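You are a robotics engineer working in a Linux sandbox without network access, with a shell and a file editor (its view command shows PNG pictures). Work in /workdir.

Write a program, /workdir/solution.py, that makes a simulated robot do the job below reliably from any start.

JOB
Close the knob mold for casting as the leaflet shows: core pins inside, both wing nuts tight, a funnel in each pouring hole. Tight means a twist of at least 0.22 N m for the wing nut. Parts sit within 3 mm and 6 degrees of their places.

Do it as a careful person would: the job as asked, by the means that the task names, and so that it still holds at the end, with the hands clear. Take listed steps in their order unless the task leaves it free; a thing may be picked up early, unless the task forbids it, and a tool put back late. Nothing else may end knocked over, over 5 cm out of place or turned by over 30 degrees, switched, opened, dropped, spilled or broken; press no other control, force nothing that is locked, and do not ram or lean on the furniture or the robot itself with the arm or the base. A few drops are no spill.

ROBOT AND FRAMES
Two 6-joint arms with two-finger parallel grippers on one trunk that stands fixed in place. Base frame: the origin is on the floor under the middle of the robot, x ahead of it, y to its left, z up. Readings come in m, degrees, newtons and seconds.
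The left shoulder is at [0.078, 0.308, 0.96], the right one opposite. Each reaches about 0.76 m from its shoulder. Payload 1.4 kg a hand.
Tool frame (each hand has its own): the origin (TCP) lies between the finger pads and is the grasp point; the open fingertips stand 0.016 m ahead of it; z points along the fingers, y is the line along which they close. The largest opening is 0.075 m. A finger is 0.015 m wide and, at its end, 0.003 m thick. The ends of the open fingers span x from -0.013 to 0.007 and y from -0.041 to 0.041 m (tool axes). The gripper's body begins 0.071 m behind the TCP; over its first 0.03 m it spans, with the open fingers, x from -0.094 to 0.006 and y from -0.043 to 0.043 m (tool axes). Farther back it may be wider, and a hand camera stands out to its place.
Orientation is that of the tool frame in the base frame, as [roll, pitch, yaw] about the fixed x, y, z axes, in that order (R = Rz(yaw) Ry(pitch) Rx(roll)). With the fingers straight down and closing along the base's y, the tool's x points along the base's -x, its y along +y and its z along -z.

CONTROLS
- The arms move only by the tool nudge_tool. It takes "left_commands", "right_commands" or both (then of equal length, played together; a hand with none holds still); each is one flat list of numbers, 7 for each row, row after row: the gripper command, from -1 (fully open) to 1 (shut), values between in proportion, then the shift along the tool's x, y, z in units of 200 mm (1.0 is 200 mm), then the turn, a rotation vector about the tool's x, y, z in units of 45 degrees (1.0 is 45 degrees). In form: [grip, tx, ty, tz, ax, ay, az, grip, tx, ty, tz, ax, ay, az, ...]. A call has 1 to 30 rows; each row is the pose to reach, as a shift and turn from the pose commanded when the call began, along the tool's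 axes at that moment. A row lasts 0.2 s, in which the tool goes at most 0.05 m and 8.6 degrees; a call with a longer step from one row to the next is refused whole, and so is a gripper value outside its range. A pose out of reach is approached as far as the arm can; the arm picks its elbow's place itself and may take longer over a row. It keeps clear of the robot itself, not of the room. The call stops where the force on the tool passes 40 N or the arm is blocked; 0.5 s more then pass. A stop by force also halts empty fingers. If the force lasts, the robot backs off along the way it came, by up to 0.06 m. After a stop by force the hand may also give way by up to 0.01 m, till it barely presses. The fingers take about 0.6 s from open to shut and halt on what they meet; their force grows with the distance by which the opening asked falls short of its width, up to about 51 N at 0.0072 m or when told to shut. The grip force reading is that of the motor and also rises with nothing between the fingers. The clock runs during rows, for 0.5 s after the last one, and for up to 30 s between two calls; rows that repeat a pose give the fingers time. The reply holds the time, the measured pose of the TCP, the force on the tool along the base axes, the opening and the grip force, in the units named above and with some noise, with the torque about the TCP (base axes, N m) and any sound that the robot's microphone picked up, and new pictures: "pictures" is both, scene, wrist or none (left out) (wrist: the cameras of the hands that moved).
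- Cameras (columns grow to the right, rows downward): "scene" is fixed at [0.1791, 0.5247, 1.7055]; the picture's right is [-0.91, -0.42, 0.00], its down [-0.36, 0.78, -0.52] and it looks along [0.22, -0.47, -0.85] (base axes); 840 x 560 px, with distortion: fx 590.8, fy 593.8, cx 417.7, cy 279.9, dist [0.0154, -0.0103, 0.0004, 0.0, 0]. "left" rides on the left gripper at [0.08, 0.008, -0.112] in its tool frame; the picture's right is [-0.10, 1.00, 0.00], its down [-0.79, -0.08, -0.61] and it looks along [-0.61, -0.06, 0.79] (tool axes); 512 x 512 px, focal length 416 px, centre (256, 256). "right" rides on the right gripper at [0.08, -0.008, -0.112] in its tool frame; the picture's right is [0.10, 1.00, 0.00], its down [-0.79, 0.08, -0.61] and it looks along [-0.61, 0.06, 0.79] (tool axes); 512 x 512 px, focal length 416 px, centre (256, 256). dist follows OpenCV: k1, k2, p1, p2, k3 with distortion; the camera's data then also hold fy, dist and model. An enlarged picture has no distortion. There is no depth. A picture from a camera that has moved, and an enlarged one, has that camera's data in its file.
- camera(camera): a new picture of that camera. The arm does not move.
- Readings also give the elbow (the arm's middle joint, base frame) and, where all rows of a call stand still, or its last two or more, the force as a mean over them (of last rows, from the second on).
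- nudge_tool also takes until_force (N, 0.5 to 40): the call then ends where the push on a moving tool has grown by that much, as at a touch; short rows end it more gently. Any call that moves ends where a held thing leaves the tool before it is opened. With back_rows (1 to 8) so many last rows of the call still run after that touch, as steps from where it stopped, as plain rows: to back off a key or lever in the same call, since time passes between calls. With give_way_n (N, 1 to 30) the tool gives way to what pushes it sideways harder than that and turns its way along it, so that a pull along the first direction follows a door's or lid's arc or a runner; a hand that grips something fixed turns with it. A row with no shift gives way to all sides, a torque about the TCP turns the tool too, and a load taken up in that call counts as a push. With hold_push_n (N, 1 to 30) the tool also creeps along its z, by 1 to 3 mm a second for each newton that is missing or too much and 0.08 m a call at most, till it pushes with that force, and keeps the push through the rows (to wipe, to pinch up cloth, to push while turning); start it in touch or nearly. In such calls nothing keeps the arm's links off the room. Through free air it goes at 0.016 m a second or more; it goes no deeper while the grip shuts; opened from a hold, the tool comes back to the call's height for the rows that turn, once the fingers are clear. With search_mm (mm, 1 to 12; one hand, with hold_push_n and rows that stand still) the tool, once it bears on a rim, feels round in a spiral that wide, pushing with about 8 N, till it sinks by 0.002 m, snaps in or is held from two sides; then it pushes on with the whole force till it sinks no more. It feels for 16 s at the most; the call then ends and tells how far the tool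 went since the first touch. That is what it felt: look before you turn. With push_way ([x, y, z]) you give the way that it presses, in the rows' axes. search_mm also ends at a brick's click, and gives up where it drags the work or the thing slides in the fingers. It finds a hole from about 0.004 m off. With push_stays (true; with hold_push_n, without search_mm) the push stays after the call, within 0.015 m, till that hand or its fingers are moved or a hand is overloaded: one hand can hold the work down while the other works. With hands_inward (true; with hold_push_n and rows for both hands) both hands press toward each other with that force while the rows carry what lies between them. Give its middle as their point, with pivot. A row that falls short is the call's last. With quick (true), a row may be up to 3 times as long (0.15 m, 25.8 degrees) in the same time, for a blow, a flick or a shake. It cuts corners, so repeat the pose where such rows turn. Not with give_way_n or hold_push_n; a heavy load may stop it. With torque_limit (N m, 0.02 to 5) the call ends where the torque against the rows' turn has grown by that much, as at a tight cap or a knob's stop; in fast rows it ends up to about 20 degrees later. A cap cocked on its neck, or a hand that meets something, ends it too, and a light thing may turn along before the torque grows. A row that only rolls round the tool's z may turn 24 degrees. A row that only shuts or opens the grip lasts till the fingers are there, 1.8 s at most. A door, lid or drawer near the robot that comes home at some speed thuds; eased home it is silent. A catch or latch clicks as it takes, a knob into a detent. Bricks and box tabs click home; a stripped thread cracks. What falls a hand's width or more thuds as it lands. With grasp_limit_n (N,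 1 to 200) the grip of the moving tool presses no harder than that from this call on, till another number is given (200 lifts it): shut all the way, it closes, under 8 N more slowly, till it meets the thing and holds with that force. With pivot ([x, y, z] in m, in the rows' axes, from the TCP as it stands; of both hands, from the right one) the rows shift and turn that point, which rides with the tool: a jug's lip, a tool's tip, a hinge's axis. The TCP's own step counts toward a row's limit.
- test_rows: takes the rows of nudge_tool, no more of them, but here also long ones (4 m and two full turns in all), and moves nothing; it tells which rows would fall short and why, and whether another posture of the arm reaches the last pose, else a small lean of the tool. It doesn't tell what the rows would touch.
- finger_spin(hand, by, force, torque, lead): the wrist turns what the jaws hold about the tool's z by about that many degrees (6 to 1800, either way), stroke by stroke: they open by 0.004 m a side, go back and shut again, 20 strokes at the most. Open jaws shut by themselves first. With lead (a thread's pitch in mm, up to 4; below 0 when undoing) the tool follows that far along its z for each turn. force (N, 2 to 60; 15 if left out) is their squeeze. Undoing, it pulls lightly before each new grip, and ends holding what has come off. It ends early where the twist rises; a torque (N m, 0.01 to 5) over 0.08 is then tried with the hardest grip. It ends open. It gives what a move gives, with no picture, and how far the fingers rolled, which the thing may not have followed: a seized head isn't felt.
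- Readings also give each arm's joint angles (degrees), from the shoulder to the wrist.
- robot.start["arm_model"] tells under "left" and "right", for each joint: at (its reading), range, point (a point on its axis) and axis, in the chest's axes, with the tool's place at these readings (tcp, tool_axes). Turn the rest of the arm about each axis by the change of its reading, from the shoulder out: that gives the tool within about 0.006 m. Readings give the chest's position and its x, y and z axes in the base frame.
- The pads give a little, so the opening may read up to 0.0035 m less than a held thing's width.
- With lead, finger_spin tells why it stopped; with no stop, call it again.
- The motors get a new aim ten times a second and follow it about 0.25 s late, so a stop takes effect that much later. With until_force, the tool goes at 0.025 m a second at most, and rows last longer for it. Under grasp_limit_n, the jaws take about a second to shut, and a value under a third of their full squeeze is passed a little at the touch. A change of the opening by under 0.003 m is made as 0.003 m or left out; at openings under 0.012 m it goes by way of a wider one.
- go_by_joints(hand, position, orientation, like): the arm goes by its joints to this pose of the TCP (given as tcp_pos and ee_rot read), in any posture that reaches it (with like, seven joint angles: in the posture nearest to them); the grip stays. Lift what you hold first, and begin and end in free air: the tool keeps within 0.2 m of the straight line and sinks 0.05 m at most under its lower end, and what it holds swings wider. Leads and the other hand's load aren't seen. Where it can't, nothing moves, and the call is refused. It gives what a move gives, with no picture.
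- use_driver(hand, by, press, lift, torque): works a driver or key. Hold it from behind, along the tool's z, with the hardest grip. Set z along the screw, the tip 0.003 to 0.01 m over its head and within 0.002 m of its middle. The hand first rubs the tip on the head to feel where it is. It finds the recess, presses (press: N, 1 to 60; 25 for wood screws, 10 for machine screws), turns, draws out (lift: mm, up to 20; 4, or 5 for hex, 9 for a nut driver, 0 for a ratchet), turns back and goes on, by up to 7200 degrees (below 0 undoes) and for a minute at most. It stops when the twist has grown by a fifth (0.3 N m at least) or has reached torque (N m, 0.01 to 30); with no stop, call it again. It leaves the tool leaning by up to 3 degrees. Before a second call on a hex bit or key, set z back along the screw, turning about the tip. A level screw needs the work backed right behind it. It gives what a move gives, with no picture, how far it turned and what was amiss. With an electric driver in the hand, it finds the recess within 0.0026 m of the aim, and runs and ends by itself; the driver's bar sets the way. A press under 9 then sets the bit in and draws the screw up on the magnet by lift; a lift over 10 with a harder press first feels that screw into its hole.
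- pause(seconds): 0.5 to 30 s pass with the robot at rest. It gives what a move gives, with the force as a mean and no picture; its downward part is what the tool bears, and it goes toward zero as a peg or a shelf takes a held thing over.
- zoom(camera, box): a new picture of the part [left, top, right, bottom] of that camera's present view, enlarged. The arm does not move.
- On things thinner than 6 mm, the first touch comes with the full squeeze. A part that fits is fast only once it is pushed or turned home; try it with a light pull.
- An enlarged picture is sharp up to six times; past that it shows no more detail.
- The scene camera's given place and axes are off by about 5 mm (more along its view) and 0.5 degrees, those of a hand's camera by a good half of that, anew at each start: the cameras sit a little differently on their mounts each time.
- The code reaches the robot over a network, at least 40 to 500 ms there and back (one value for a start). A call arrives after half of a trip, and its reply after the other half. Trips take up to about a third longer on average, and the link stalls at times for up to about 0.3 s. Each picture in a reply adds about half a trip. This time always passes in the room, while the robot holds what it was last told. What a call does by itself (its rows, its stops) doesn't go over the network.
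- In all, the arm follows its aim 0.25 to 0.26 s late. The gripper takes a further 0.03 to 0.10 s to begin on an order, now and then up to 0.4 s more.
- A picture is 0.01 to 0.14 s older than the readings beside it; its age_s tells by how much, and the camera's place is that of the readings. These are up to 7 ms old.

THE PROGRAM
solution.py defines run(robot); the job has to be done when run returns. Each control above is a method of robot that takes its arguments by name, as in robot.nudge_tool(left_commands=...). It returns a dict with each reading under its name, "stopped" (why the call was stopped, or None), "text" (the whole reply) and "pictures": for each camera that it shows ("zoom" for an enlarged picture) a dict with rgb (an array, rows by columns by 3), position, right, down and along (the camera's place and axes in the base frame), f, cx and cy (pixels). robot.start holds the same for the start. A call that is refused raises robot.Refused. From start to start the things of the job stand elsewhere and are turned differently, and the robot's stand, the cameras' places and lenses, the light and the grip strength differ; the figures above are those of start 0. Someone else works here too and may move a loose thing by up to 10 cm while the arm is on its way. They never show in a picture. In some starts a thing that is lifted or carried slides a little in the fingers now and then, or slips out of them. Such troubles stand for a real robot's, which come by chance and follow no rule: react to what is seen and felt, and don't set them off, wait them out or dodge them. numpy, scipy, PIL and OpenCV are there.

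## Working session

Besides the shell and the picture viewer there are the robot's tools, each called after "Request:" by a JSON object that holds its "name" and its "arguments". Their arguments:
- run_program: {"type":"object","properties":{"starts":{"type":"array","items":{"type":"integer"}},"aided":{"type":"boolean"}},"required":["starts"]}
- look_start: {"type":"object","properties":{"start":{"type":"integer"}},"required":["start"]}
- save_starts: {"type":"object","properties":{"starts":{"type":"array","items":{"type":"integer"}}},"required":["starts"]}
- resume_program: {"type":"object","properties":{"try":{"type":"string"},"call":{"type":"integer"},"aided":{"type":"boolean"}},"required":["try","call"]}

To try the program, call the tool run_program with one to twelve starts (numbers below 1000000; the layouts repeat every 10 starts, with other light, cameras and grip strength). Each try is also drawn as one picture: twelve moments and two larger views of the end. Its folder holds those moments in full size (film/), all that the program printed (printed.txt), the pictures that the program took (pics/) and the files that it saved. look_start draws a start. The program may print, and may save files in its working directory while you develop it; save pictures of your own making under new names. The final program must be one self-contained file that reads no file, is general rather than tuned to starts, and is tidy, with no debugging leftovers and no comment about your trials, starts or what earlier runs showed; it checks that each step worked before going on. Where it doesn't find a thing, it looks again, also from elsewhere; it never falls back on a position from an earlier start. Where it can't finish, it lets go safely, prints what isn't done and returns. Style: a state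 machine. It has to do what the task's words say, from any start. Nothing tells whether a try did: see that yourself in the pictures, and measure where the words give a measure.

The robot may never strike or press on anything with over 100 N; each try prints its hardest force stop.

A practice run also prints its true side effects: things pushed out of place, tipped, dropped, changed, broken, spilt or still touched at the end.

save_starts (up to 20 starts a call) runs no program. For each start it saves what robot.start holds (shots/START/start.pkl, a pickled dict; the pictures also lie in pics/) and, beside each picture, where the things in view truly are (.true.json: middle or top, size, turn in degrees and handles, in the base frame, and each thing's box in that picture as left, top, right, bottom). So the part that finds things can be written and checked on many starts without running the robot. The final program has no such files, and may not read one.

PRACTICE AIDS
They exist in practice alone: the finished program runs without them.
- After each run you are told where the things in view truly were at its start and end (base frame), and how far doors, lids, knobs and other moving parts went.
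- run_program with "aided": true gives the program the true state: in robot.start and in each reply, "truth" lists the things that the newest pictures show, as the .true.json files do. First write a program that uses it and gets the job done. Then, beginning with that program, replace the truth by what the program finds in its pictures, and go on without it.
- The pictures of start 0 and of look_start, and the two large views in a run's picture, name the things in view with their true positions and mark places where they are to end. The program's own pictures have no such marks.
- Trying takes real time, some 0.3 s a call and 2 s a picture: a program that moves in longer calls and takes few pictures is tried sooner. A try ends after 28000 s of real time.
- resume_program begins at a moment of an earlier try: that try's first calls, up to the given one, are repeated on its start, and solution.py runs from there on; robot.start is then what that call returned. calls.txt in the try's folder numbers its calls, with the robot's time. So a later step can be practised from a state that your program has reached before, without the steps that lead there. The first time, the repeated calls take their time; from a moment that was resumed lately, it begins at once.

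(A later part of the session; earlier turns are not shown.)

```bash
cd /workdir; cat src/q_job.py src/n_bench.py
```

```text
# ---------------------------------------------------------------- the job

class State(Enum):
    CALIBRATE = auto()      # find the clamp base, and learn from it where the arms and cameras truly are
    SURVEY = auto()         # measure the board, the leaflet and the large parts
    SEARCH = auto()         # look for the parts that are missing
    CHOOSE = auto()         # decide what the leaflet, or a mishap, asks for next
    PUSH = auto()           # shove a part that can't be taken where it lies
    TAKE = auto()           # take up the chosen part
    RELAY = auto()          # set it on the mat, for a better grasp or for the other hand
    INSERT = auto()         # put it into its seat and see that it sits there
    SCREW = auto()          # run a wing nut down its stud
    TIGHTEN = auto()        # tighten both wing nuts in turn
    AUDIT = auto()          # look at the mold afresh
    RECOVER = auto()        # after a setback, get the hands free and clear
    FINISH = auto()         # park the arms and report
    END = auto()


class Job(Fitter):
    """The state machine: each state has a method that does its work and returns the next state."""

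    MOST_SETBACKS, MOST_ROUNDS = 24, 110

    def __init__(self, robot):
        super().__init__(robot)
        self.leg = self.stuck = None
        self.cleared = set()                    # loose parts that the growing mold won't hem in
        self.failed = self.trouble = None       # the state that met the last setback, and what that was
        self.setbacks = self.rounds = 0
        self.run_in = set()                     # nuts that are down at the plate
        self.tight = self.doubted = self.audited = False

    def run(self, state=State.CALIBRATE):
        while state is not State.END:
            try:
                note('>>', state.name)
                state = getattr(self, 'do_' + state.name.lower())()
            except (Setback, self.robot.Refused) as setback:
                note('SETBACK', state.name, setback)
                self.setbacks += 1
                self.trouble = str(setback)
                if state is not State.RECOVER:
                    self.failed = state
                state = State.RECOVER if self.setbacks < self.MOST_SETBACKS else State.FINISH

    def loose(self, *kinds):
        return [thing for thing in self.things if thing.kind in kinds and thing.seat is None]

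    def do_calibrate(self):
        if not any(self.find_base(x, y) for x, y in ((0.43, 0.1), (0.5, 0.0), (0.38, 0.2), (0.38, -0.1), (0.52, 0.2))):
            raise Setback('the clamp base is not to be found')
        if not all(self.learn(arm) for arm in self.arms):
            raise Setback('the clamp base is not seen well enough')
        self.place_board(self.base.pose @ turn(EZ, np.pi / 2))
        return State.SURVEY

    def do_survey(self):
        self.survey()
        return State.SEARCH

    def do_search(self):
        around, self.lost_at = self.lost_at, None
        if around is not None and self.on_mold(around, 0.05):
            self.doubted = True
            self.find_mold()
        self.search(around)
        note('found', [(t.kind.name[-4:], *(t.middle() / MM).round().astype(int).tolist(), round(tilt(t.pose) / DEG)) for t in self.loose(*PARTS)])
        kind = self.due()
        if kind and not self.loose(kind):
            self.setbacks += self.MOST_SETBACKS // 4
            raise Setback(f'a {kind.name} is not to be found')
        for thing in self.loose(kind):
            for seat in self.free_seats(kind):
                off = inv(self.base.pose @ seat) @ thing.pose
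                if norm(off[:2, 3]) < 4 * MM and abs(off[2, 3]) < 8 * MM and tilt(off) < 8 * DEG:
                    thing.seat = seat @ flat(off) if kind is NUT else seat
        return State.CHOOSE

    def do_choose(self):
        self.rounds += 1
        kind = self.due()
        strays = [thing for thing in self.loose(*PARTS) if self.on_mold(thing.middle())]
        if self.rounds > self.MOST_ROUNDS:
            return State.FINISH
        if self.lost_at is not None or kind and not self.loose(kind):
            return State.SEARCH
        if not strays:
            if self.doubted:
                return State.AUDIT
            if set(self.seated(NUT)) - self.run_in:
                return State.SCREW
            if kind in (FUNNEL, None) and not self.tight:
                return State.TIGHTEN
            if kind is None:
                return State.FINISH if self.audited else State.AUDIT
        wanted = strays or self.hemmed_in() or self.loose(kind)
        self.leg = self.plan_taking(wanted) or self.plan_taking(self.blocking(wanted))
        self.stuck = wanted[0]
        return State.TAKE if self.leg else State.PUSH

    def hemmed_in(self):
        """A part, if there is one, that is better moved now, since the mold will stand in the way when its turn comes."""
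        for thing in self.loose(*PARTS[PARTS.index(self.due()) + 1:]) if not self.seated(TEAL) else ():
            if thing not in self.cleared:
                later = self.toil(thing, self.relief_ahead(thing, PARTS[:PARTS.index(thing.kind) + thing.kind.small]))
                if thing.kind.small and later > 4.5 and later >= self.toil(thing, self.relief(thing)) + 2:
                    return [thing]
                self.cleared.add(thing)
        return []

    def blocking(self, wanted):
        """The loose parts without which one of those wanted could be taken."""
        return [other for other in self.loose(*PARTS) if other not in wanted and any(
            norm(other.middle() - thing.middle()) < 0.15 
            and self.toil(thing, self.relief(thing, other)) < self.toil(thing, self.relief(thing))
            for thing in wanted)]

    def do_push(self):
        thing = self.stuck
        if not self.push(thing):
            self.cleared.add(thing)
            if thing.kind is self.due() or self.on_mold(thing.middle()):
                self.lose(thing)
                raise Setback(f'there is no way to take the {thing.kind.name}')
        return State.CHOOSE

    def do_take(self):
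        leg = self.leg
        self.audited = False
        T = self.approach(leg)
        if T is None:
            return State.CHOOSE
        self.take(leg, T)
        if not leg.final:
            return State.RELAY
        onward = self.plan_onward(leg)
        if onward is None:
            raise Setback(f'there is no way on with the {leg.thing.kind.name}')
        leg.end, leg.grasp = onward.end, onward.grasp
        return State.INSERT if onward.final else State.RELAY

    def do_relay(self):
        self.put_down(self.leg, self.leg.end @ self.leg.grasp.pose)
        return State.CHOOSE

    def do_insert(self):
        self.check_seat(self.leg.thing, self.insert(self.leg), self.leg.arm)
        return State.CHOOSE

    def do_screw(self):
        nut = next(nut for nut in self.seated(NUT) if nut not in self.run_in)
        arm = self.visit(nut)
        for _ in range(5):
            strokes = int((nut.seat[2, 3] - self.LOWEST - 0.8 * MM) / (self.PITCH / 2))
            met = strokes < 1
            if not met:
                met = self.run_down(arm, nut, min(strokes, 6))
                self.spot_nut(arm, nut)
            if met and nut.seat[2, 3] < self.THREADED:
                self.run_in.add(nut)
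                return State.CHOOSE
        if nut.seat[2, 3] > self.THREADED + 1.5 * MM:
            nut.seat = None
        raise Setback('a wing nut does not run down its stud')

    def do_tighten(self):
        """Each nut eases as the other one is turned, so they take turns till neither gives any more."""
        nuts, held = self.seated(NUT), False
        for count in range(40):
            nut = nuts[count % 2]
            arm = self.visit(nut)
            holds = self.tighten(arm, nut)
            turned = self.spot_nut(arm, nut)
            note('tighten', arm.hand, holds, turned / DEG)
            if held and holds and abs(turned) < 8 * DEG:
                self.tight = True
                return State.CHOOSE
            held = holds
        raise Setback('the wing nuts do not get tight')

    def do_audit(self):
        """Check the uppermost parts in the mold: these are the ones that a mishap can have shifted."""
        self.find_mold()
        for thing in next((things for things in map(self.seated, PARTS[::-1]) if things), []):
            if thing.kind is NUT:
                self.visit(thing)
            else:
                self.check_seat(thing, thing.seat)
        self.doubted, self.audited = False, True
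        return State.CHOOSE

    def do_recover(self):
        for arm in self.arms:
            if arm.load:
                arm.set_opening(0)
                if arm.opening() < 2 * MM:
                    (thing, hold), arm.load = arm.load, None
                    thing.pose, thing.shape = arm.pose() @ hold, thing.kind.shape
                    self.lose(thing)
            if arm.pose()[2, 3] < MAT_Z + 0.125:
                arm.glide(raised(arm.pose(), 0.045))
            if arm.load:
                self.put_back(self.leg)
        self.doubted |= self.failed in (State.INSERT, State.SCREW, State.TIGHTEN)
        return self.failed if self.failed in (State.CALIBRATE, State.SURVEY) else State.CHOOSE

    def do_finish(self):
        for arm in sorted(self.arms, key=lambda arm: arm not in self.working):
            for step in (lambda: arm.load and self.put_back(self.leg), lambda: self.park(arm)):
                try:
                    step()
                except (Setback, self.robot.Refused) as setback:
                    self.trouble, arm.load = str(setback), None
        undone = [f'{len(self.free_seats(kind))} x {kind.name} not in place' for kind in PARTS if self.free_seats(kind)]
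        undone += [] if self.tight else ['wing nuts not tight']
        if undone:
            print(f'Not done: {", ".join(undone)}. Last trouble: {self.trouble}.')
        else:
            print('The mold is closed: core pins inside, both wing nuts tight, a funnel in each pouring hole.')
        return State.END


# ---------------------------------------------------------------- handling the parts

def upright(kind, T, goal):
    """The pose at a goal that is turned least from T, among those that look the same."""
    if kind.round or kind is NUT:
        return frame(aligning(T[:3, 2], goal[:3, 2]) @ T[:3, :3], goal[:3, 3])
    return min(goal @ kind.twins, key=lambda G: norm(gap(G, T)[3:]))


class Insertion:
    """The steps by which a held part is put into its seat."""

    STUD = stud_shape()

    def __init__(self, bench, leg):
        self.bench, self.arm, self.turned = bench, leg.arm, leg.end
        self.kind = leg.arm.load[0].kind
        self.seat = min(bench.free_seats(self.kind), key=lambda S: norm(gap(bench.base.pose @ S, leg.end)[:2]))
        self.entry, self.tries = self.kind.entry, 0
        self.sides = self.arm.sides(self.tool(self.entry))

    def place(self, height):
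        return upright(self.kind, self.turned, self.bench.base.pose @ self.seat) @ shift(z=height)

    def tool(self, height):
        return self.place(height) @ inv(self.arm.load[1])

    def miss(self):
        return gap(self.arm.pose() @ self.arm.load[1], self.place(0))

    def survey(self):
        """See the seat past the held part, from near by."""
        bench, arm, T = self.bench, self.arm, self.tool(self.entry)
        if self.kind.small:
            there = raised(T, 32 * MM)
        else:
            rise = MAT_Z + 0.125 - self.place(self.entry)[2, 3]
            there = max((shift(*(T[:3, 1] * side + rise * EZ)) @ T for side in (-0.05, 0.05)), key=arm.room)
        bench.travel(arm, raised(there, 0.012))
        arm.stroke(there, self.sides, 12 * MM)
        bench.look(arm, True)
        if self.kind is NUT:
            self.spot_stud()
        if min(arm.room(self.tool(0)), arm.room(self.tool(self.entry + 20 * MM))) < 0:
            raise Setback(f'the {self.kind.name} has turned in the fingers')
        if not self.kind.small:
            bench.travel(arm, self.tool(self.entry + 25 * MM))
        arm.droop_gain[:] = 0.8

    def spot_stud(self):
        """The plate has play on the studs, so the stud itself is measured."""
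        bench = self.bench
        foot = bench.base.pose @ shift(*self.seat[:2, 3])
        view = bench.screen(self.arm.picture(apply(foot, [(x, x, 0.083 + z) for x in (-0.02, 0.02) for z in (-0.02, 0.02)])), bench.base)
        fit = best_of(fit_pose([view], self.STUD, foot @ shift(x, y), spread((1, 1, 0.01), 0.01), MM, None, foot)
                      for x, y in product((-0.7 * MM, 0, 0.7 * MM), repeat=2))
        note('stud', fit.support, fit.count, gap(fit.pose, foot))
        trace('stud', view, [(self.STUD, fit.pose), (bench.mold(), bench.base.pose)])
        if fit.support > 0.5 and norm(gap(fit.pose, foot)[:2]) < 2 * MM:
            self.seat = shift(*(inv(bench.base.pose) @ fit.pose)[:2, 3], self.seat[2, 3])

    def gauge(self, gain):
        """A small part that bears on the rim tells how far from the camera it is held."""
        arm = self.arm
        thing, hold = arm.load
        ray = unit(thing.pose[:3, 3] - (arm.pose() @ arm.mount)[:3, 3])
        deeper = gain * np.clip(self.miss()[2] - self.entry, -4 * MM, 4 * MM) / -ray[2]
        arm.load = thing, inv(arm.pose()) @ shift(*(deeper * ray)) @ arm.pose() @ hold

    def touch_rim(self):
        self.arm.stroke(self.tool(self.entry - 5 * MM) @ shift(y=5 * MM), self.sides, 25 * MM, free=False)
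        self.bench.look(self.arm)
        note('gauge', self.miss(), self.arm.value('ft_force').tolist())
        self.gauge(1.0)

    def hover(self, most):
        """Come down to just over the entry, till that repeats well."""
        for count in range(most):
            self.arm.stroke(self.tool(self.entry + 3 * MM), self.sides)
            self.bench.look(self.arm)
            note('hover', self.miss())
            if norm(self.miss()[:2]) < (0.9 if count else 0.5) * MM:
                break

    def enter(self):
        """Lower the part into its guide, with each try a little farther off the aim. Tells whether it is in."""
        arm = self.arm
        aim, inside = self.entry - np.array((9, 4.2) if self.entry > 8 * MM else (6, 2.2)) * MM
        aside = 0.5 * MM * np.sqrt(max(self.tries - 1, 0)) * np.array([np.cos(2.4 * self.tries), np.sin(2.4 * self.tries)])
        self.tries += 1
        arm.stroke(shift(*aside) @ self.tool(aim), self.sides, self.entry + 20 * MM - aim, free=False)
        note('down', self.miss(), arm.value('ft_force').tolist())
        if self.miss()[2] > inside - 1.2 * MM:
            self.bench.look(arm)
            note('seen', self.miss())
        height = self.miss()[2]
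        if height > inside + MM and self.kind.small:
            self.gauge(0.6)
        return height <= inside

    def press(self):
        """Push the part home; the plate is let go just short, with the fingertips clear of the half beneath it."""
        end = 3 * MM if self.kind is PLATE else -7 * MM
        self.arm.glide(shift(*self.miss()[:2]) @ self.tool(end), 5 * MM, free=False)
        note('seat', self.miss(), self.arm.value('ft_force').tolist())


class Bench(Finder):
    """Taking parts up, carrying them and putting them in."""

    def __init__(self, robot):
        super().__init__(robot)
        self.grasped = []       # arm and pose of the tool for each grasp so far; they aren't liked a second time
        self.lost_at = None

    def lose(self, thing):
        self.things.remove(thing)
        self.lost_at = thing.middle()

    # -- planning

    def relief_ahead(self, thing, kinds):
        """The relief without a thing, as it will be once the parts of some kinds are in their seats."""
        return self.relief(thing, more=[Thing(kind, self.base.pose @ seat) for kind in kinds for seat in self.free_seats(kind)])

    def source(self, thing, relief):
        """The station at which a resting thing is taken up. A grasp that was tried before costs more."""
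        station = Station(self.arms, relief, thing.kind.grasps, thing.kind.equals(raised(thing.pose, relief.lift(thing))))
        for arm, T in self.grasped:
            tools = station.tools[self.arms.index(arm)]
            alike = np.linalg.norm(tools[:, :3, :3] - T[:3, :3], axis=(1, 2)) < 0.25
            station.costs[self.arms.index(arm)] += 2 * (alike & (np.linalg.norm(tools[:, :3, 3] - T[:3, 3], axis=1) < 0.015))
        return station

    def toil(self, thing, relief):
        """The cost of the best way to take a thing up."""
        return (self.source(thing, relief).costs + [grasp.cost for grasp in thing.kind.grasps]).min()

    def goal(self, kind, relief, grasps, slack=0.0):
        """The station at which a kind of part is let go in one of its seats."""
        poses = [self.base.pose @ seat @ twin for seat in self.free_seats(kind) for twin in (PIN if kind is NUT else kind).twins]
        station = Station(self.arms, relief, grasps, poses, slack=slack + {PLATE: 12, PIN: -1}.get(kind, 4) * MM)
        station.costs[:, [not grasp.final for grasp in grasps]] = np.inf
        return station

    def plan_taking(self, things):
        """The first leg for the handiest of some resting things, or None."""
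        options = []
        for thing in things:
            now, later = self.relief(thing), self.relief_ahead(thing, PARTS[:PARTS.index(thing.kind)])
            source, goal = self.source(thing, now), self.goal(thing.kind, later, thing.kind.grasps)
            costs = source.costs + [grasp.cost for grasp in thing.kind.grasps]
            if np.isfinite(costs.min()):
                options.append((min((costs + goal.costs).min(), costs.min() + 20), thing, now.lift(thing), later, source, goal))
        for _, thing, lift, relief, source, goal in sorted(options, key=lambda option: option[0]):
            kind = thing.kind
            leg = plan_carry(self.arms, relief, kind, kind.grasps, source.costs, goal, kind is self.due())
            if leg:
                note('plan', kind.name, leg.arm.hand, leg.cost, leg.final, 'w', leg.grasp.width, 'lean put', 180 - tilt(leg.end @ leg.grasp.pose) / DEG, 'part tilt', tilt(leg.end) / DEG)
                leg.thing = thing
                leg.start = raised(source.parts[self.arms.index(leg.arm), kind.grasps.index(leg.grasp)], -lift)
                return leg
        return None

    def plan_onward(self, leg):
        """A leg toward the seat for a thing as it truly sits in the fingers, or None."""
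        (thing, hold), relief = leg.arm.load, self.relief()
        grasps = [*thing.kind.grasps, Grasp(inv(hold), leg.grasp.width, leg.grasp.opening)]
        outset = np.full((2, len(grasps)), np.inf)
        outset[self.arms.index(leg.arm), -1] = 0
        return plan_carry(self.arms, relief, thing.kind, grasps, outset, self.goal(thing.kind, relief, grasps, 1.5 * MM), True)

    # -- taking up and letting go

    def approach(self, leg):
        """Go over a thing and look at it. Returns where to close the fingers, or None if the plan no longer fits."""
        arm, thing, pose, kind = leg.arm, leg.thing, leg.start, leg.thing.kind
        arm.grip = 1 - 2 * leg.grasp.opening / 0.075
        self.travel(arm, raised(pose @ leg.grasp.pose, 0.05))
        if not self.spot(arm, thing, 0.02):
            self.lose(thing)
            raise Setback(f'the {kind.name} is not where it was')
        now = min(kind.equals(thing.pose), key=lambda P: norm(gap(P, pose)[3:]))
        if kind.round and tilt(thing.pose) < 25 * DEG:
            now = upright(kind, pose, thing.pose)
        change = gap(now @ shift(*kind.middle), pose @ shift(*kind.middle))
        note('approach', change, 'lean', 180 - tilt(now @ leg.grasp.pose) / DEG)
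        if norm(change[:2]) > 12 * MM or norm(change[3:]) > 10 * DEG or arm.room(now @ leg.grasp.pose) < DEG:
            return None
        thing.pose = now if kind.round else min(thing.pose @ kind.twins, key=lambda P: norm(gap(P, now)[3:]))
        T = now @ leg.grasp.pose
        relief = self.relief(thing)
        spare = relief.gaps(raised(T, relief.lift(thing))[None], gripper_points(leg.grasp.opening))[0, 0]
        return raised(T, -2.5 * MM) if spare < 3 * MM else T        # a grasp this low is surest with the tips touching down

    def take(self, leg, T):
        arm, thing = leg.arm, leg.thing
        self.grasped.append((arm, T))
        arm.glide(raised(T, 0.03))
        if not arm.reach(T, 1.5 * MM, 2) and norm(gap(arm.pose(), T)[:3]) > 4.5 * MM:
            note('short', gap(arm.pose(), T))
            raise Setback(f'the fingers did not get to the {thing.kind.name}')
        arm.set_opening(0)
        note('closed', arm.opening(), arm.value('finger_force'), gap(arm.pose(), T))
        if not leg.grasp.holds(arm.opening()):
            arm.set_opening(max(leg.grasp.opening, arm.opening() + 6 * MM))
            raise Setback(f'the fingers missed the {thing.kind.name}')
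        hold = inv(arm.pose()) @ thing.pose
        hold[1, 3] -= (inv(arm.pose()) @ T)[1, 3]
        arm.load = thing, hold
        arm.droop_gain[:] = 0.8
        arm.glide(raised(arm.pose(), 0.05))
        thing.pose = arm.pose() @ hold
        if leg.grasp.rough:
            return
        view = self.screen(arm.picture(thing.corners(8 * MM)))
        seen = self.spot_load(arm, view, True)
        trace('load', view, [(thing.shape, thing.pose)])
        if not seen:
            raise Setback(f'the {thing.kind.name} sits oddly in the fingers')

    def release(self, arm, opening):
        thing, hold = arm.load
        thing.pose, thing.shape, arm.load = arm.pose() @ hold, thing.kind.shape, None
        arm.play([arm.read()], free=False)
        arm.set_opening(opening)
        arm.droop_gain[:] = 0.8
        arm.glide(raised(arm.pose(), 0.045))

    def put_down(self, leg, planned):
        """Set the held thing on the mat, to be taken up anew. Where it has slid in the fingers and the arm
        can't make up for that, the tool keeps to its planned pose."""
        arm = leg.arm
        (thing, hold), relief = arm.load, self.relief()
        floor, exact = apply(leg.end, thing.kind.corners)[:, 2].min(), leg.end @ inv(hold)
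        for share in np.linspace(0, 1, 5):
            T = moved(exact, share * gap(planned, exact))
            T = raised(T, floor - apply(T @ hold, thing.kind.corners)[:, 2].min())
            if np.isfinite(strain(arm, T, leg.grasp.opening) + relief.crowding(raised(T, 3 * MM)[None], leg.grasp.opening)):
                break
        self.travel(arm, raised(T, 0.03))
        arm.glide(raised(T, 0.008))
        arm.glide(raised(T, -0.004), 4 * MM, free=False)
        note('relay', share, gap(arm.pose(), T), arm.value('ft_force').tolist())
        self.release(arm, leg.grasp.opening)
        if tilt(thing.pose) < 40 * DEG:
            thing.pose = frame(levelled(thing.pose)[:3, :3], (*thing.pose[:2, 3], floor))
        if not self.spot(arm, thing, 0.02):
            self.lose(thing)

    def put_back(self, leg):
        """Set the held thing down where it was taken up."""
        self.put_down(Leg(leg.arm, leg.grasp, leg.start, False, 0), self.grasped[-1][1])

    def push(self, thing):
        """Shove a thing that can't be taken where it lies. Tells whether there was a way to do so."""
        plan = plan_push(self.arms, self.relief(thing), self.relief(), thing)
        if plan is None:
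            return False
        arm, first, last = plan
        arm.grip = 1.0
        self.travel(arm, raised(first, 0.05))
        before = thing.middle()
        note('push', thing.kind.name, arm.hand, (before / MM).round().tolist(), gap(last, first), 180 - tilt(first) / DEG)
        if not self.spot(arm, thing, 0.02):
            self.lose(thing)
        elif norm((thing.middle() - before)[:2]) < 10 * MM:
            first, last = (shift(*(thing.middle() - before)[:2]) @ T for T in (first, last))
            arm.glide(raised(first, 0.02))
            arm.reach(first, 1.5 * MM, 2)
            arm.glide(last, 6 * MM, free=False)
            arm.glide(shift(*(8 * MM * unit(gap(first, last)[:3]))) @ arm.pose(), 6 * MM)
            arm.glide(raised(arm.pose(), 0.05))
            thing.pose = shift(*(gap(last, first)[:2] * 0.7)) @ thing.pose
            self.lose(thing)
        return True

    # -- putting in

    def look(self, arm, afresh=False):
        """Measure the held thing and the mold in the same pictures."""
        thing, hold = arm.load
        thing.pose = arm.pose() @ hold
        views = [self.screen(arm.picture())]
        if thing.kind.small:
            views.append(self.screen(arm.picture(thing.corners(14 * MM))))
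        if not self.spot_load(arm, views[-1]):
            raise Setback(f'the {thing.kind.name} sits oddly in the fingers')
        seen = not afresh and self.spot_mold(views, 0, 1) or self.spot_mold(views, 0.015)
        trace('look', views[-1], [(thing.shape, thing.pose), (self.mold(), self.base.pose)])
        if not seen and (afresh or thing.kind.small):
            raise Setback('the mold is not where it was')
        return views[-1]

    def insert(self, leg):
        """Bring the held thing over its seat, lower it into its guide and press it home. Returns that seat."""
        job = Insertion(self, leg)
        for attempt in range(4):
            job.survey()
            if job.kind is NUT and not attempt:
                job.touch_rim()
            for hovers in (3, 1, 1, 1):
                job.hover(hovers)
                if job.enter():
                    job.press()
                    self.release(leg.arm, leg.grasp.opening)
                    return inv(self.base.pose) @ job.place(0)
            leg.arm.glide(raised(leg.arm.pose(), 0.02), 8 * MM)
        raise Setback(f'the {job.kind.name} does not go in')

    def check_seat(self, thing, seat, arm=None):
        """Look at a thing that was let go at a seat, and note it as seated if it is. The hand that let go of a small
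        one may judge alone; otherwise it takes views from two sides."""
        kind, views, eyes = thing.kind, [], []
        thing.seat, thing.pose = None, self.base.pose @ seat
        fit, sits = best_of([]), False
        for count in range(int(arm is None or not kind.small), 4):
            if count:
                arm = self.overlook(thing.middle(), self.relief(), 0.24, eyes)
            fresh = [arm.picture()] + ([arm.picture(thing.corners(0.02))] if kind.small else [])
            eyes.append(fresh[0].pose[:3, 3])
            before = self.base.pose
            if not self.spot_mold(fresh, 0.015):
                continue
            place = thing.pose = self.base.pose @ seat
            for view in views:
                view.carry(self.base.pose @ inv(before))
            views.append(self.screen(fresh[-1]))
            starts = [place] + [T for view in views for _, T in search_pose(view, kind.shape, [place], 6 * MM, thing, level=False)]
            prior = spread((1, 1, 2), 3) if kind.small and len(views) == 1 else spread(3, 3)
            fit = best_of(fit_pose(views, kind.shape, T, prior, 3 * MM, thing, place) for T in starts)
            off = inv(place) @ fit.pose
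            note('PLACED', kind.name, len(views), fit.support, fit.count, gap(off, np.eye(4)))
            trace('placed', views[-1], [(kind.shape, fit.pose), (self.mold(), self.base.pose)])
            sits = norm(off[:2, 3]) < 3.5 * MM and off[2, 3] < 2.5 * MM and tilt(off) < (6 if kind.small else 1.5) * DEG
            if sits and fit.support > 0.6 and (kind.small or len(views) > 1):
                break
        if fit.support < 0.5 or not likely(views[-1], kind, fit.pose):
            self.lose(thing)
            raise Setback(f'the {kind.name} did not stay in its place')
        if not sits:
            thing.pose = fit.pose
            raise Setback(f'the {kind.name} does not sit right')
        thing.seat = seat if kind.small else seat @ flat(off)
        thing.pose = self.base.pose @ thing.seat
```

```bash
cd /workdir; cat src/g_arm.py src/h_room.py src/i_plan.py
```

```text
# ---------------------------------------------------------------- one arm

class Setback(Exception):
    """A step did not work out."""


class Arm:
    """An arm and its camera. Poses are true ones; joint angles are as the motors read them."""

    MOUNTS = {'left': ((-28.45, -31.38, 91.8), (80.3, 7.9, -111.6)),
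              'right': ((-30.56, -27.78, 81.12), (80.3, -7.9, -111.0))}
    SWING = np.array([1.3, 2.0, 1.8, 1.8, 1.8, 1.8]) * DEG       # enough to take up a joint's friction and play
    STIFFNESS = np.array([80, 80, 80, 10, 10, 10])               # N m to the radian

    def __init__(self, robot, hand):
        self.robot, self.hand = robot, hand
        self.chain = Chain(robot.start, hand)
        self.reply = robot.start
        self.errors = np.zeros(12)      # joint offsets, shift of the foot, turn of the tool
        self.mount = frame(rot(np.array(self.MOUNTS[hand][0]) * DEG), np.array(self.MOUNTS[hand][1]) * MM)
        self.given_mount = inv(self.reading()) @ camera_pose(robot.start['pictures'][hand])
        self.aim = self.read()          # the joints as last commanded
        self.friction = np.array([0.25, 0.7, 0.55, 0.42, 0.42, 0.42]) * DEG     # how far a motor trails its aim
        self.droop, self.droop_gain = np.zeros(6), np.full(6, 0.5)              # and how far it is off besides
        self.grip = -1.0
        self.load = None                # the thing in the fingers, and its pose in the tool's frame

    # -- readings

    def value(self, name):
        return np.array(self.reply[f'{self.hand}_{name}'], float)

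    def reading(self):
        return frame(Rotation.from_euler('xyz', self.value('ee_rot'), degrees=True).as_matrix(), self.value('tcp_pos'))

    def read(self):
        return self.chain.solve(self.reading())

    def opening(self):
        return float(self.value('opening'))

    def pose(self, q=None):
        q, e = self.read() if q is None else q, self.errors
        return shift(*e[6:9]) @ self.chain.pose(q + e[:6]) @ frame(rot(e[9:]))

    def joints(self, T):
        e = self.errors
        return self.chain.solve(shift(*-e[6:9]) @ T @ frame(rot(-e[9:])), Chain.LEAST_BEND + e[2]) - e[:6]

    def room(self, T, opening=0.05):
        """How far (radians) the arm is from a joint's limit, or from meeting the robot, at each pose."""
        q = self.joints(T)
        limits = np.minimum(self.chain.room(q), self.chain.room(q + self.errors[:6]))
        return np.minimum(limits, np.minimum(self.chain.clearance(q, T) - 0.085, self.chain.headroom(q, opening)) / 0.15)

    # -- pictures

    def snap(self, points):
        """A picture from the hand as the robot gives it, enlarged to the given points, if any."""
        if points is not None:
            pixels = np.clip(View(self.robot.start['pictures'][self.hand], self.pose() @ self.mount).project(points), 0, 511)
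            side = float(np.clip(np.ptp(pixels, axis=0).max(), 96, 512))
            corner = np.clip((pixels.min(0) + pixels.max(0) - side) / 2, 0, 512 - side)
            if side < 440:
                return self.robot.zoom(camera=self.hand, box=[int(v) for v in (*corner, *(corner + side))])['pictures']['zoom']
        return self.robot.camera(camera=self.hand)['pictures'][self.hand]

    def picture(self, points=None):
        """A view from the hand at rest; the hand itself is noted as being in the way."""
        for _ in range(3):
            picture = self.snap(points)
            since = gap(camera_pose(picture), self.reading() @ self.given_mount)
            if norm(since[:3]) < 3 * MM and norm(since[3:]) < 0.3 * DEG:
                break
            note('unrest', since)
            self.reply = self.robot.pause(seconds=1.0)
        view = View(picture, self.pose() @ self.mount)
        view.screens.append((self, gripper_solids(self.opening()), self.pose(), 1.0 * MM))
        return view

    # -- motion

    def follow(self, motor, aim):
        """Where the motors come to stand for an aim."""
        return np.clip(motor, aim - self.droop - self.friction, aim - self.droop + self.friction)

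    def send(self, steps, **options):
        """One call, with a row for each step (a pose in the frame of the tool as last commanded)."""
        rows = [(self.grip, *(step[:3, 3] / 0.2), *(rotvec(step[:3, :3]) / (45 * DEG))) for step in steps]
        self.reply = self.robot.nudge_tool(**{f'{self.hand}_commands': np.ravel(rows).tolist()}, **options)
        if self.load and 'left the tool' in (self.reply['stopped'] or ''):
            self.lost_track()
            raise Setback(f'the {self.load[0].kind.name} slipped out of the fingers')
        return self.reply['stopped']

    def play(self, aims, free=True, **options):
        """Run through aims for the joints, one to a row. Returns why the run was stopped, if it was."""
        rows, last = [], self.aim
        pace = 3 if options.get('quick') else 1
        for q in aims:
            way = gap(self.chain.pose(q), self.chain.pose(last)) / pace
            count = int(max(1, np.ceil(norm(way[:3]) / 0.045), np.ceil(norm(way[3:]) / (8 * DEG))))
            rows += [last + (q - last) * (i + 1) / count for i in range(count)]
            last = q
        motor, side = self.read(), np.zeros(6)
        for first in range(0, len(rows), 30):
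            back = inv(self.chain.pose(self.aim))
            stopped = self.send([back @ self.chain.pose(q) for q in rows[first:first + 30]], **options)
            if stopped or 'out of reach' in self.reply['text']:
                self.lost_track()
                return stopped or 'out of reach'
            for self.aim in rows[first:first + 30]:
                before, motor = motor, self.follow(motor, self.aim)
                side = np.where(motor != before, np.sign(motor - before), side)
        if free:
            miss = np.abs(side) * (motor - self.read())
            self.droop += self.droop_gain * miss
            self.friction = np.clip(self.friction + 0.12 * side * miss * (self.droop_gain < 0.3), 0.1 * DEG, 1.5 * DEG)
            self.droop_gain = np.where(side != 0, np.maximum(0.55 * self.droop_gain, 0.2), self.droop_gain)
        return None

    def lost_track(self):
        self.aim = self.read()
        self.droop_gain = np.full(6, 0.9)

    def lead(self, path):
        """The aims that take the joints along a path, in spite of their friction."""
        motor, aim, aims = self.read(), self.aim, []
        for q in path:
            aim = np.where(np.abs(q - motor) > 0.04 * DEG, q + self.droop + np.sign(q - motor) * self.friction, aim)
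            motor = self.follow(motor, aim)
            aims.append(aim)
        return aims

    def sides(self, T):
        """The way that each joint turns on the way down to a pose; idle ones turn so as to undo each other."""
        q = self.joints(T)
        down, jacobian = q - self.joints(raised(T, 0.02)), self.chain.jacobian(q)
        sides = np.where(down < 0, -1.0, 1.0)
        sides[[0, 4, 5]] = 1, -np.sign(jacobian[:3, 0] @ jacobian[:3, 4]), 1
        return sides

    def stroke(self, T, sides, height=20 * MM, **options):
        """Swing up and come down to a pose, with each joint coming from its side: this repeats closely."""
        q, over = self.joints(T), self.joints(raised(T, height))
        path = [over - sides * self.SWING] * 2 + [over - sides * self.SWING / 2, over, (over + q) / 2, q]
        rise = self.lead([over, over]) if self.pose()[2, 3] < T[2, 3] + height / 2 else []
        return self.play(rise + [p + self.droop + sides * self.friction for p in path], **options)

    def bear(self, T, force):
        """Go to a pose and push down there with a force."""
        q = self.joints(T)
        return self.play([self.lead([q])[0] - force * self.chain.jacobian(q)[2] / self.STIFFNESS], free=False)

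    def line(self, a, b, step=25 * MM):
        """Joint angles along the straight line between two poses, without the first."""
        way = gap(b, a)
        count = int(max(1, np.ceil(norm(way[:3]) / step), np.ceil(norm(way[3:]) / (5 * DEG))))
        return list(self.joints(np.array([moved(a, way * (i + 1) / count) for i in range(count)])))

    def glide(self, T, step=25 * MM, **options):
        return self.play(self.lead(self.line(self.pose(), T, step)), **options)

    def reach(self, T, within=1.0 * MM, tries=3):
        """Glide to a pose in free air, and again while it is missed."""
        for _ in range(tries):
            if self.glide(T, 12 * MM):
                return False
            if norm(gap(self.pose(), T)[:3]) < within:
                return True
        return False

    def set_opening(self, opening, **options):
        self.grip = float(np.clip(1 - 2 * opening / 0.075, -1, 1))
        return self.play([self.aim], free=False, **options)


def calibrate(arms, sightings, landmark):
    """Fit the arms' errors and a level landmark's place to sightings (arm, joints, pose in the camera's frame).

    Returns the landmark's pose and how badly each sighting fits."""
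    doubt = np.r_[np.tile(np.r_[np.full(6, 2 * DEG), 5 * MM, 5 * MM, 12 * MM, np.full(3, 0.7 * DEG)], len(arms)), 1, 1, 1]

    def misses(x):
        for arm, errors in zip(arms, x[:-3].reshape(-1, 12)):
            arm.errors = errors
        place = moved(landmark, np.r_[x[-3:-1], 0, 0, 0, x[-1]])
        return np.array([gap(arm.pose(q) @ arm.mount @ seen, place) for arm, q, seen in sightings]) \
            / np.repeat([1.5 * MM, 0.35 * DEG], 3)

    x = np.r_[np.concatenate([arm.errors for arm in arms]), 0, 0, 0]
    for tolerance in (1e4, 1e4, 4, 4, 4):
        miss = misses(x)
        slope = np.stack([(misses(x + 1e-5 * e) - miss) / 1e-5 for e in np.eye(len(x))], -1)
        weight = (1 + (miss ** 2).mean(1) / tolerance) ** -0.5
        A, b = (slope * weight[:, None, None]).reshape(-1, len(x)), (miss * weight[:, None]).ravel()
        x = x - np.linalg.solve(A.T @ A + np.diag(doubt ** -2.0), A.T @ b + x / doubt ** 2)
    return moved(landmark, np.r_[x[-3:-1], 0, 0, 0, x[-1]]), np.sqrt((misses(x) ** 2).mean(1))


# ---------------------------------------------------------------- what stands on the table

class Thing:
    def __init__(self, kind, pose):
        self.kind, self.pose, self.shape = kind, pose, kind.shape
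        self.seat = None        # its pose on the base, once it is put in

    def middle(self):
        return apply(self.pose, self.kind.middle)

    def corners(self, margin=0.0):
        """The corners of a box around the thing."""
        low, high = self.kind.corners.min(0) - margin, self.kind.corners.max(0) + margin
        return apply(self.pose, list(product(*zip(low, high))))


class Relief:
    """How high things stand over each spot of the table."""

    CELL, ORIGIN, SIZE = 2 * MM, np.array([-0.1, -0.9]), (560, 920)

    def __init__(self, things, board):
        self.board = board
        self.height = np.full(self.SIZE, TABLE_Z, np.float32)
        self.spots = np.stack(np.mgrid[:self.SIZE[0], :self.SIZE[1]], -1) * self.CELL + self.ORIGIN
        ahead, across = np.moveaxis((self.spots - board[:2, 3]) @ board[:2, :2], -1, 0)
        across = np.abs(across)
        self.height[across > np.where(ahead > -0.02, 0.365, 0.42)] = TABLE_Z + 0.08      # whatever stands beside the board
        self.height[across > 0.64] = 2.0                    # the table may end at a wall
        self.height[self.spots[..., 0] < STAND_X] = STAND_Z + 5 * MM
        for thing in things:
            for hull in thing.kind.shape.hulls:
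                self._raise(hull, thing.pose)
        self.grown = [cv2.dilate(self.height, cv2.getStructuringElement(cv2.MORPH_ELLIPSE, (size, size)))
                      for size in (3, 7, 15)]

    def floor(self, height):
        """Take every spot to be filled up to a height."""
        self.grown = [np.maximum(grown, np.float32(height)) for grown in self.grown]

    def _cells(self, points):
        return tuple(np.clip((points[..., k] - float(self.ORIGIN[k])) / self.CELL + 0.5, 0, self.SIZE[k] - 1)
                     .astype(np.int32) for k in range(2))

    def _raise(self, hull, T):
        i, j = self._cells(apply(T, hull.corners))
        window = np.s_[i.min():i.max() + 1, j.min():j.max() + 1]
        normals = hull.planes[:, :3] @ T[:3, :3].T
        up = np.where(np.abs(normals[:, 2]) < 1e-6, 1e-6, normals[:, 2])
        bound = (normals @ T[:3, 3] - hull.planes[:, 3] + 0.3 * MM - self.spots[window] @ normals[:, :2].T) / up
        top, bottom = bound[..., up > 0].min(-1), bound[..., up < 0].max(-1)
        self.height[window] = np.where(top >= bottom, np.maximum(self.height[window], top), self.height[window])

    def at(self, points, level=0):
        return self.grown[level][self._cells(np.asarray(points))]

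    def under(self, view, pixel):
        """The spot that lies just under what a pixel shows."""
        points = view.on_level(pixel, np.arange(0.85, TABLE_Z, -2 * MM)[:, None])
        floor = self.height[self._cells(points)]
        first = np.argmax(points[:, 2] < floor + 10 * MM)
        return np.r_[points[first, :2], floor[first]]

    def lift(self, thing):
        """How far a thing has to be raised to rest on the relief, as far as an error of measurement can explain."""
        points = apply(thing.pose, np.vstack([thing.kind.corners, thing.kind.shape.edges[:, :3]]))
        gaps = points[:, 2] - self.height[self._cells(points)]
        gaps = gaps[gaps > -7 * MM]
        return float(np.clip(-gaps.min(), -6 * MM, 7 * MM)) if len(gaps) else 0.0

    def gaps(self, poses, points, margins=0.0):
        """For each pose, the least height of its points over the relief, grown by 2, 6 and 14 mm."""
        gaps = np.zeros((len(poses), 3))
        points = np.c_[points, np.ones(len(points))].astype(np.float32)
        for first in range(0, len(poses), 200):
            world = points @ np.asarray(poses[first:first + 200], np.float32)[:, :3].transpose(0, 2, 1)
            i, j = self._cells(world)
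            cells, bottom = i * self.SIZE[1] + j, world[..., 2] - np.float32(margins)
            for level, grown in enumerate(self.grown):
                gaps[first:first + 200, level] = (bottom - grown.take(cells)).min(1)
        return gaps

    def crowding(self, poses, opening):
        """A cost for each pose of the hand, infinite where it would touch something."""
        points = gripper_points(opening)
        far = np.linalg.norm(points - (0, 0, 0.015), axis=1) - opening / 2
        margins = 0.04 * np.maximum(far, 0)
        gaps = np.zeros((len(poses), 3))
        for some in (np.s_[::23], np.s_[::1]):
            free = gaps[:, 0] >= 0
            gaps[free] = self.gaps(poses[free], points[some], margins[some])
        return np.where(gaps[:, 0] < 0, np.inf, 3.0 * (gaps[:, 1] < 0) + 0.7 * (gaps[:, 2] < 0))


# ---------------------------------------------------------------- choosing arm, grasp and way

def strain(arm, poses, opening):
    """A cost for working at each pose of the tool, infinite where the arm can't."""
    room = np.minimum(arm.room(poses, opening), arm.chain.room(arm.joints(raised(poses, 25 * MM))) + 2 * DEG) / DEG
    lean = np.arccos(np.clip(-poses[..., 2, 2], -1, 1)) / DEG
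    return np.where(room < 3, np.inf, np.maximum(14 - room, 0) ** 2 / 40 + (lean / 35) ** 2)


class Station:
    """A place where a part is taken up or let go: for each arm and grasp, the best pose of the tool and its cost."""

    def __init__(self, arms, relief, grasps, poses, costs=0.0, slack=0.0):
        tools = np.asarray(poses)[:, None] @ np.array([grasp.pose for grasp in grasps])
        level = (np.abs(tools[..., 2, 1]) < np.sin(30 * DEG)) & (tools[..., 2, 2] < -np.cos(66 * DEG))
        for i, grasp in enumerate(grasps):
            if grasp.rough:
                level[:, i] &= np.asarray(poses)[:, 2, :3] @ grasp.up > np.cos(30 * DEG)
        table = np.full((len(arms), *level.shape), np.inf)
        openings = np.array([grasp.opening for grasp in grasps])
        for opening in set(openings):
            asked = level & (openings == opening)
            table[:, asked] = [strain(arm, tools[asked], opening) for arm in arms]
            asked = np.isfinite(table).any(0) & (openings == opening)
            table[:, asked] += relief.crowding(raised(tools[asked], slack), opening)
        table += np.reshape(costs, (-1, 1))
        self.costs, best = table.min(1), table.argmin(1)
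        self.tools, self.parts = tools[best, np.arange(len(grasps))], np.asarray(poses)[best]


class Leg:
    """One carry: the arm, its grasp, and the part's pose at the end, which is either its seat or a stop on the mat."""

    def __init__(self, arm, grasp, end, final, cost):
        self.arm, self.grasp, self.end, self.final, self.cost = arm, grasp, end, final, cost
        self.thing = self.start = None      # the part, and its pose at the outset as this grasp sees it


def free_spots(relief, kind, arms):
    """Places on the mat with room for the part: (pose of the spot, its cost), a few turns at each of a few places."""
    x, y, yaw = (a.ravel() for a in np.meshgrid(np.arange(-0.14, 0.14, 0.015), np.arange(-0.3, 0.31, 0.015),
                                                np.arange(12) * np.pi / 6))
    half = np.ptp(apply(kind.rests[0][0], kind.corners), axis=0)[:2] / 2
    footprint = np.array([(u, v, 0) for u in np.linspace(-1, 1, 13) * half[0] for v in np.linspace(-1, 1, 5) * half[1]])
    spots = np.tile(np.eye(4), (len(x), 1, 1))
    spots[:, :3, :3], spots[:, 0, 3], spots[:, 1, 3] = Rotation.from_euler('z', yaw).as_matrix(), x, y
    on_mat = (np.abs(footprint @ spots[:, :2, :3].transpose(0, 2, 1) + spots[:, None, :2, 3]) < (0.15, 0.32)).all((1, 2))
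    spots, yaw = relief.board @ spots[on_mat], yaw[on_mat]
    gaps = relief.gaps(spots, footprint)
    clutter = cv2.GaussianBlur(np.clip(relief.height - MAT_Z, 0, 0.05), (0, 0), 18)[relief._cells(spots[:, :3, 3])]
    chosen = []
    for arm in arms:
        reach = np.linalg.norm(spots[:, :2, 3] - arm.chain.foot[:2], axis=1)
        cost = np.where(gaps[:, 1] < -MM, np.inf, 300 * clutter + (gaps[:, 2] < -MM) + ((reach - 0.39) / 0.08) ** 2)
        for angle in set(yaw):
            left = np.where(yaw == angle, cost, np.inf)
            for _ in range(3):
                best = left.argmin()
                if np.isfinite(left[best]):
                    chosen.append((spots[best], min(0.3 * left[best], 3.0)))
                left[np.linalg.norm(spots[:, :2, 3] - spots[best, :2, 3], axis=1) < 0.09] = np.inf
    return chosen


def plan_carry(arms, relief, kind, grasps, outset, goal, direct):
    """The first leg of the cheapest way to a station, by way of the mat where need be or where it may not be direct.

    outset is the cost of beginning with each arm and grasp."""
    extra = np.array([grasp.cost for grasp in grasps])
    options = [(goal.costs + (0 if direct else np.inf), goal, True)]
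    if (outset + extra + options[0][0]).min() > 9:
        stops = []
        for spot, spot_cost in free_spots(relief, kind, arms):
            for rest, puts in kind.rests:
                take = Station(arms, relief, grasps, kind.equals(spot @ rest))
                poses, costs = zip(*((T, 3 * off) for put, off in puts for T in kind.equals(spot @ put)))
                stops.append((take, take if len(puts) == 1 else Station(arms, relief, grasps, poses, costs), spot_cost + 6))
        for _ in range(3):
            onward = np.min([goal.costs, *(costs for costs, _, _ in options)], axis=0)
            options[1:] = [(put.costs + cost + (take.costs + extra + onward).min(), put, False)
                           for take, put, cost in stops]
    costs, station, final = min(options, key=lambda option: (outset + extra + option[0]).min())
    total = outset + extra + costs
    best = np.unravel_index(total.argmin(), total.shape)
    if not np.isfinite(total[best]):
        return None
    return Leg(arms[best[0]], grasps[best[1]], station.parts[best], final, float(total[best]))


def plan_push(arms, around, relief, thing):
    """An arm, and its poses before and after a push with shut fingers that leaves a thing easier to take; or None.

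    The relief around the thing is without it."""
    kind, start = thing.kind, raised(thing.pose, around.lift(thing))
    middle, corners = apply(start, kind.middle), apply(start, kind.corners)
    outline = np.vstack([kind.corners, kind.shape.edges[::3, :3]])
    extra = np.array([grasp.cost for grasp in kind.grasps])

    def prospect(step):
        ends = [shift(*(middle + step)) @ turn(EZ, yaw * DEG) @ shift(*-middle) @ start for yaw in (-20, 0, 20)]
        far = min(norm((middle + step - arm.chain.foot)[:2]) for arm in arms)
        return np.mean([min((Station(arms, around, kind.grasps, kind.equals(T)).costs + extra).min(), 30 + 200 * abs(far - 0.39))
                        for T in ends])

    def stances(arm, spot):
        axis = np.cross(unit((middle - arm.chain.foot) * (1, 1, 0)), EZ)
        return np.array([shift(*spot) @ shift(z=lean / 12 * MM) @ turn(axis, lean * DEG) @ tool_turn(yaw) @ shift(z=-15 * MM)
                         for lean in range(0, 49, 8) for yaw in range(0, 360, 15)])

    best = np.inf, None
    for angle, length in product(np.arange(0, 360, 15) * DEG, (0.025, 0.05, 0.08)):
        way = np.array([np.cos(angle), np.sin(angle), 0])
        path = np.array([shift(*(way * s)) @ start for s in np.arange(5 * MM, length + 0.01, 5 * MM)])
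        end = middle + length * way
        inside = (np.abs(apply(inv(around.board), end)[:2]) < (0.2, 0.36)).all() and end[0] > STAND_X + 0.07
        if not inside or around.gaps(path, outline)[:, 0].min() < -3 * MM:
            continue
        touch = np.r_[middle[:2] - ((middle - corners) @ way).max() * way[:2], corners[:, 2].min() + 2.5 * MM]
        ways = []
        for arm, spare in product(arms, (8 * MM, 15 * MM, 24 * MM)):
            firsts, lasts = stances(arm, touch - spare * way), stances(arm, touch + (length - spare + 4 * MM) * way)
            costs = np.maximum(strain(arm, firsts, 0.0), strain(arm, lasts, 0.0))
            for poses, room in ((firsts, relief), (raised(firsts, 0.02), relief), ((firsts + lasts) / 2, around), (lasts, around)):
                costs[costs < np.inf] += 0.3 * room.crowding(poses[costs < np.inf], 0.0)
            ways.append((costs.min() + 50 * spare, (arm, firsts[costs.argmin()], lasts[costs.argmin()])))
        cost, push = min(ways, key=lambda option: option[0])
        if cost < best[0]:
            best = min(best, (cost + 20 * length + prospect(length * way), push), key=lambda option: option[0])
    return best[1]
```

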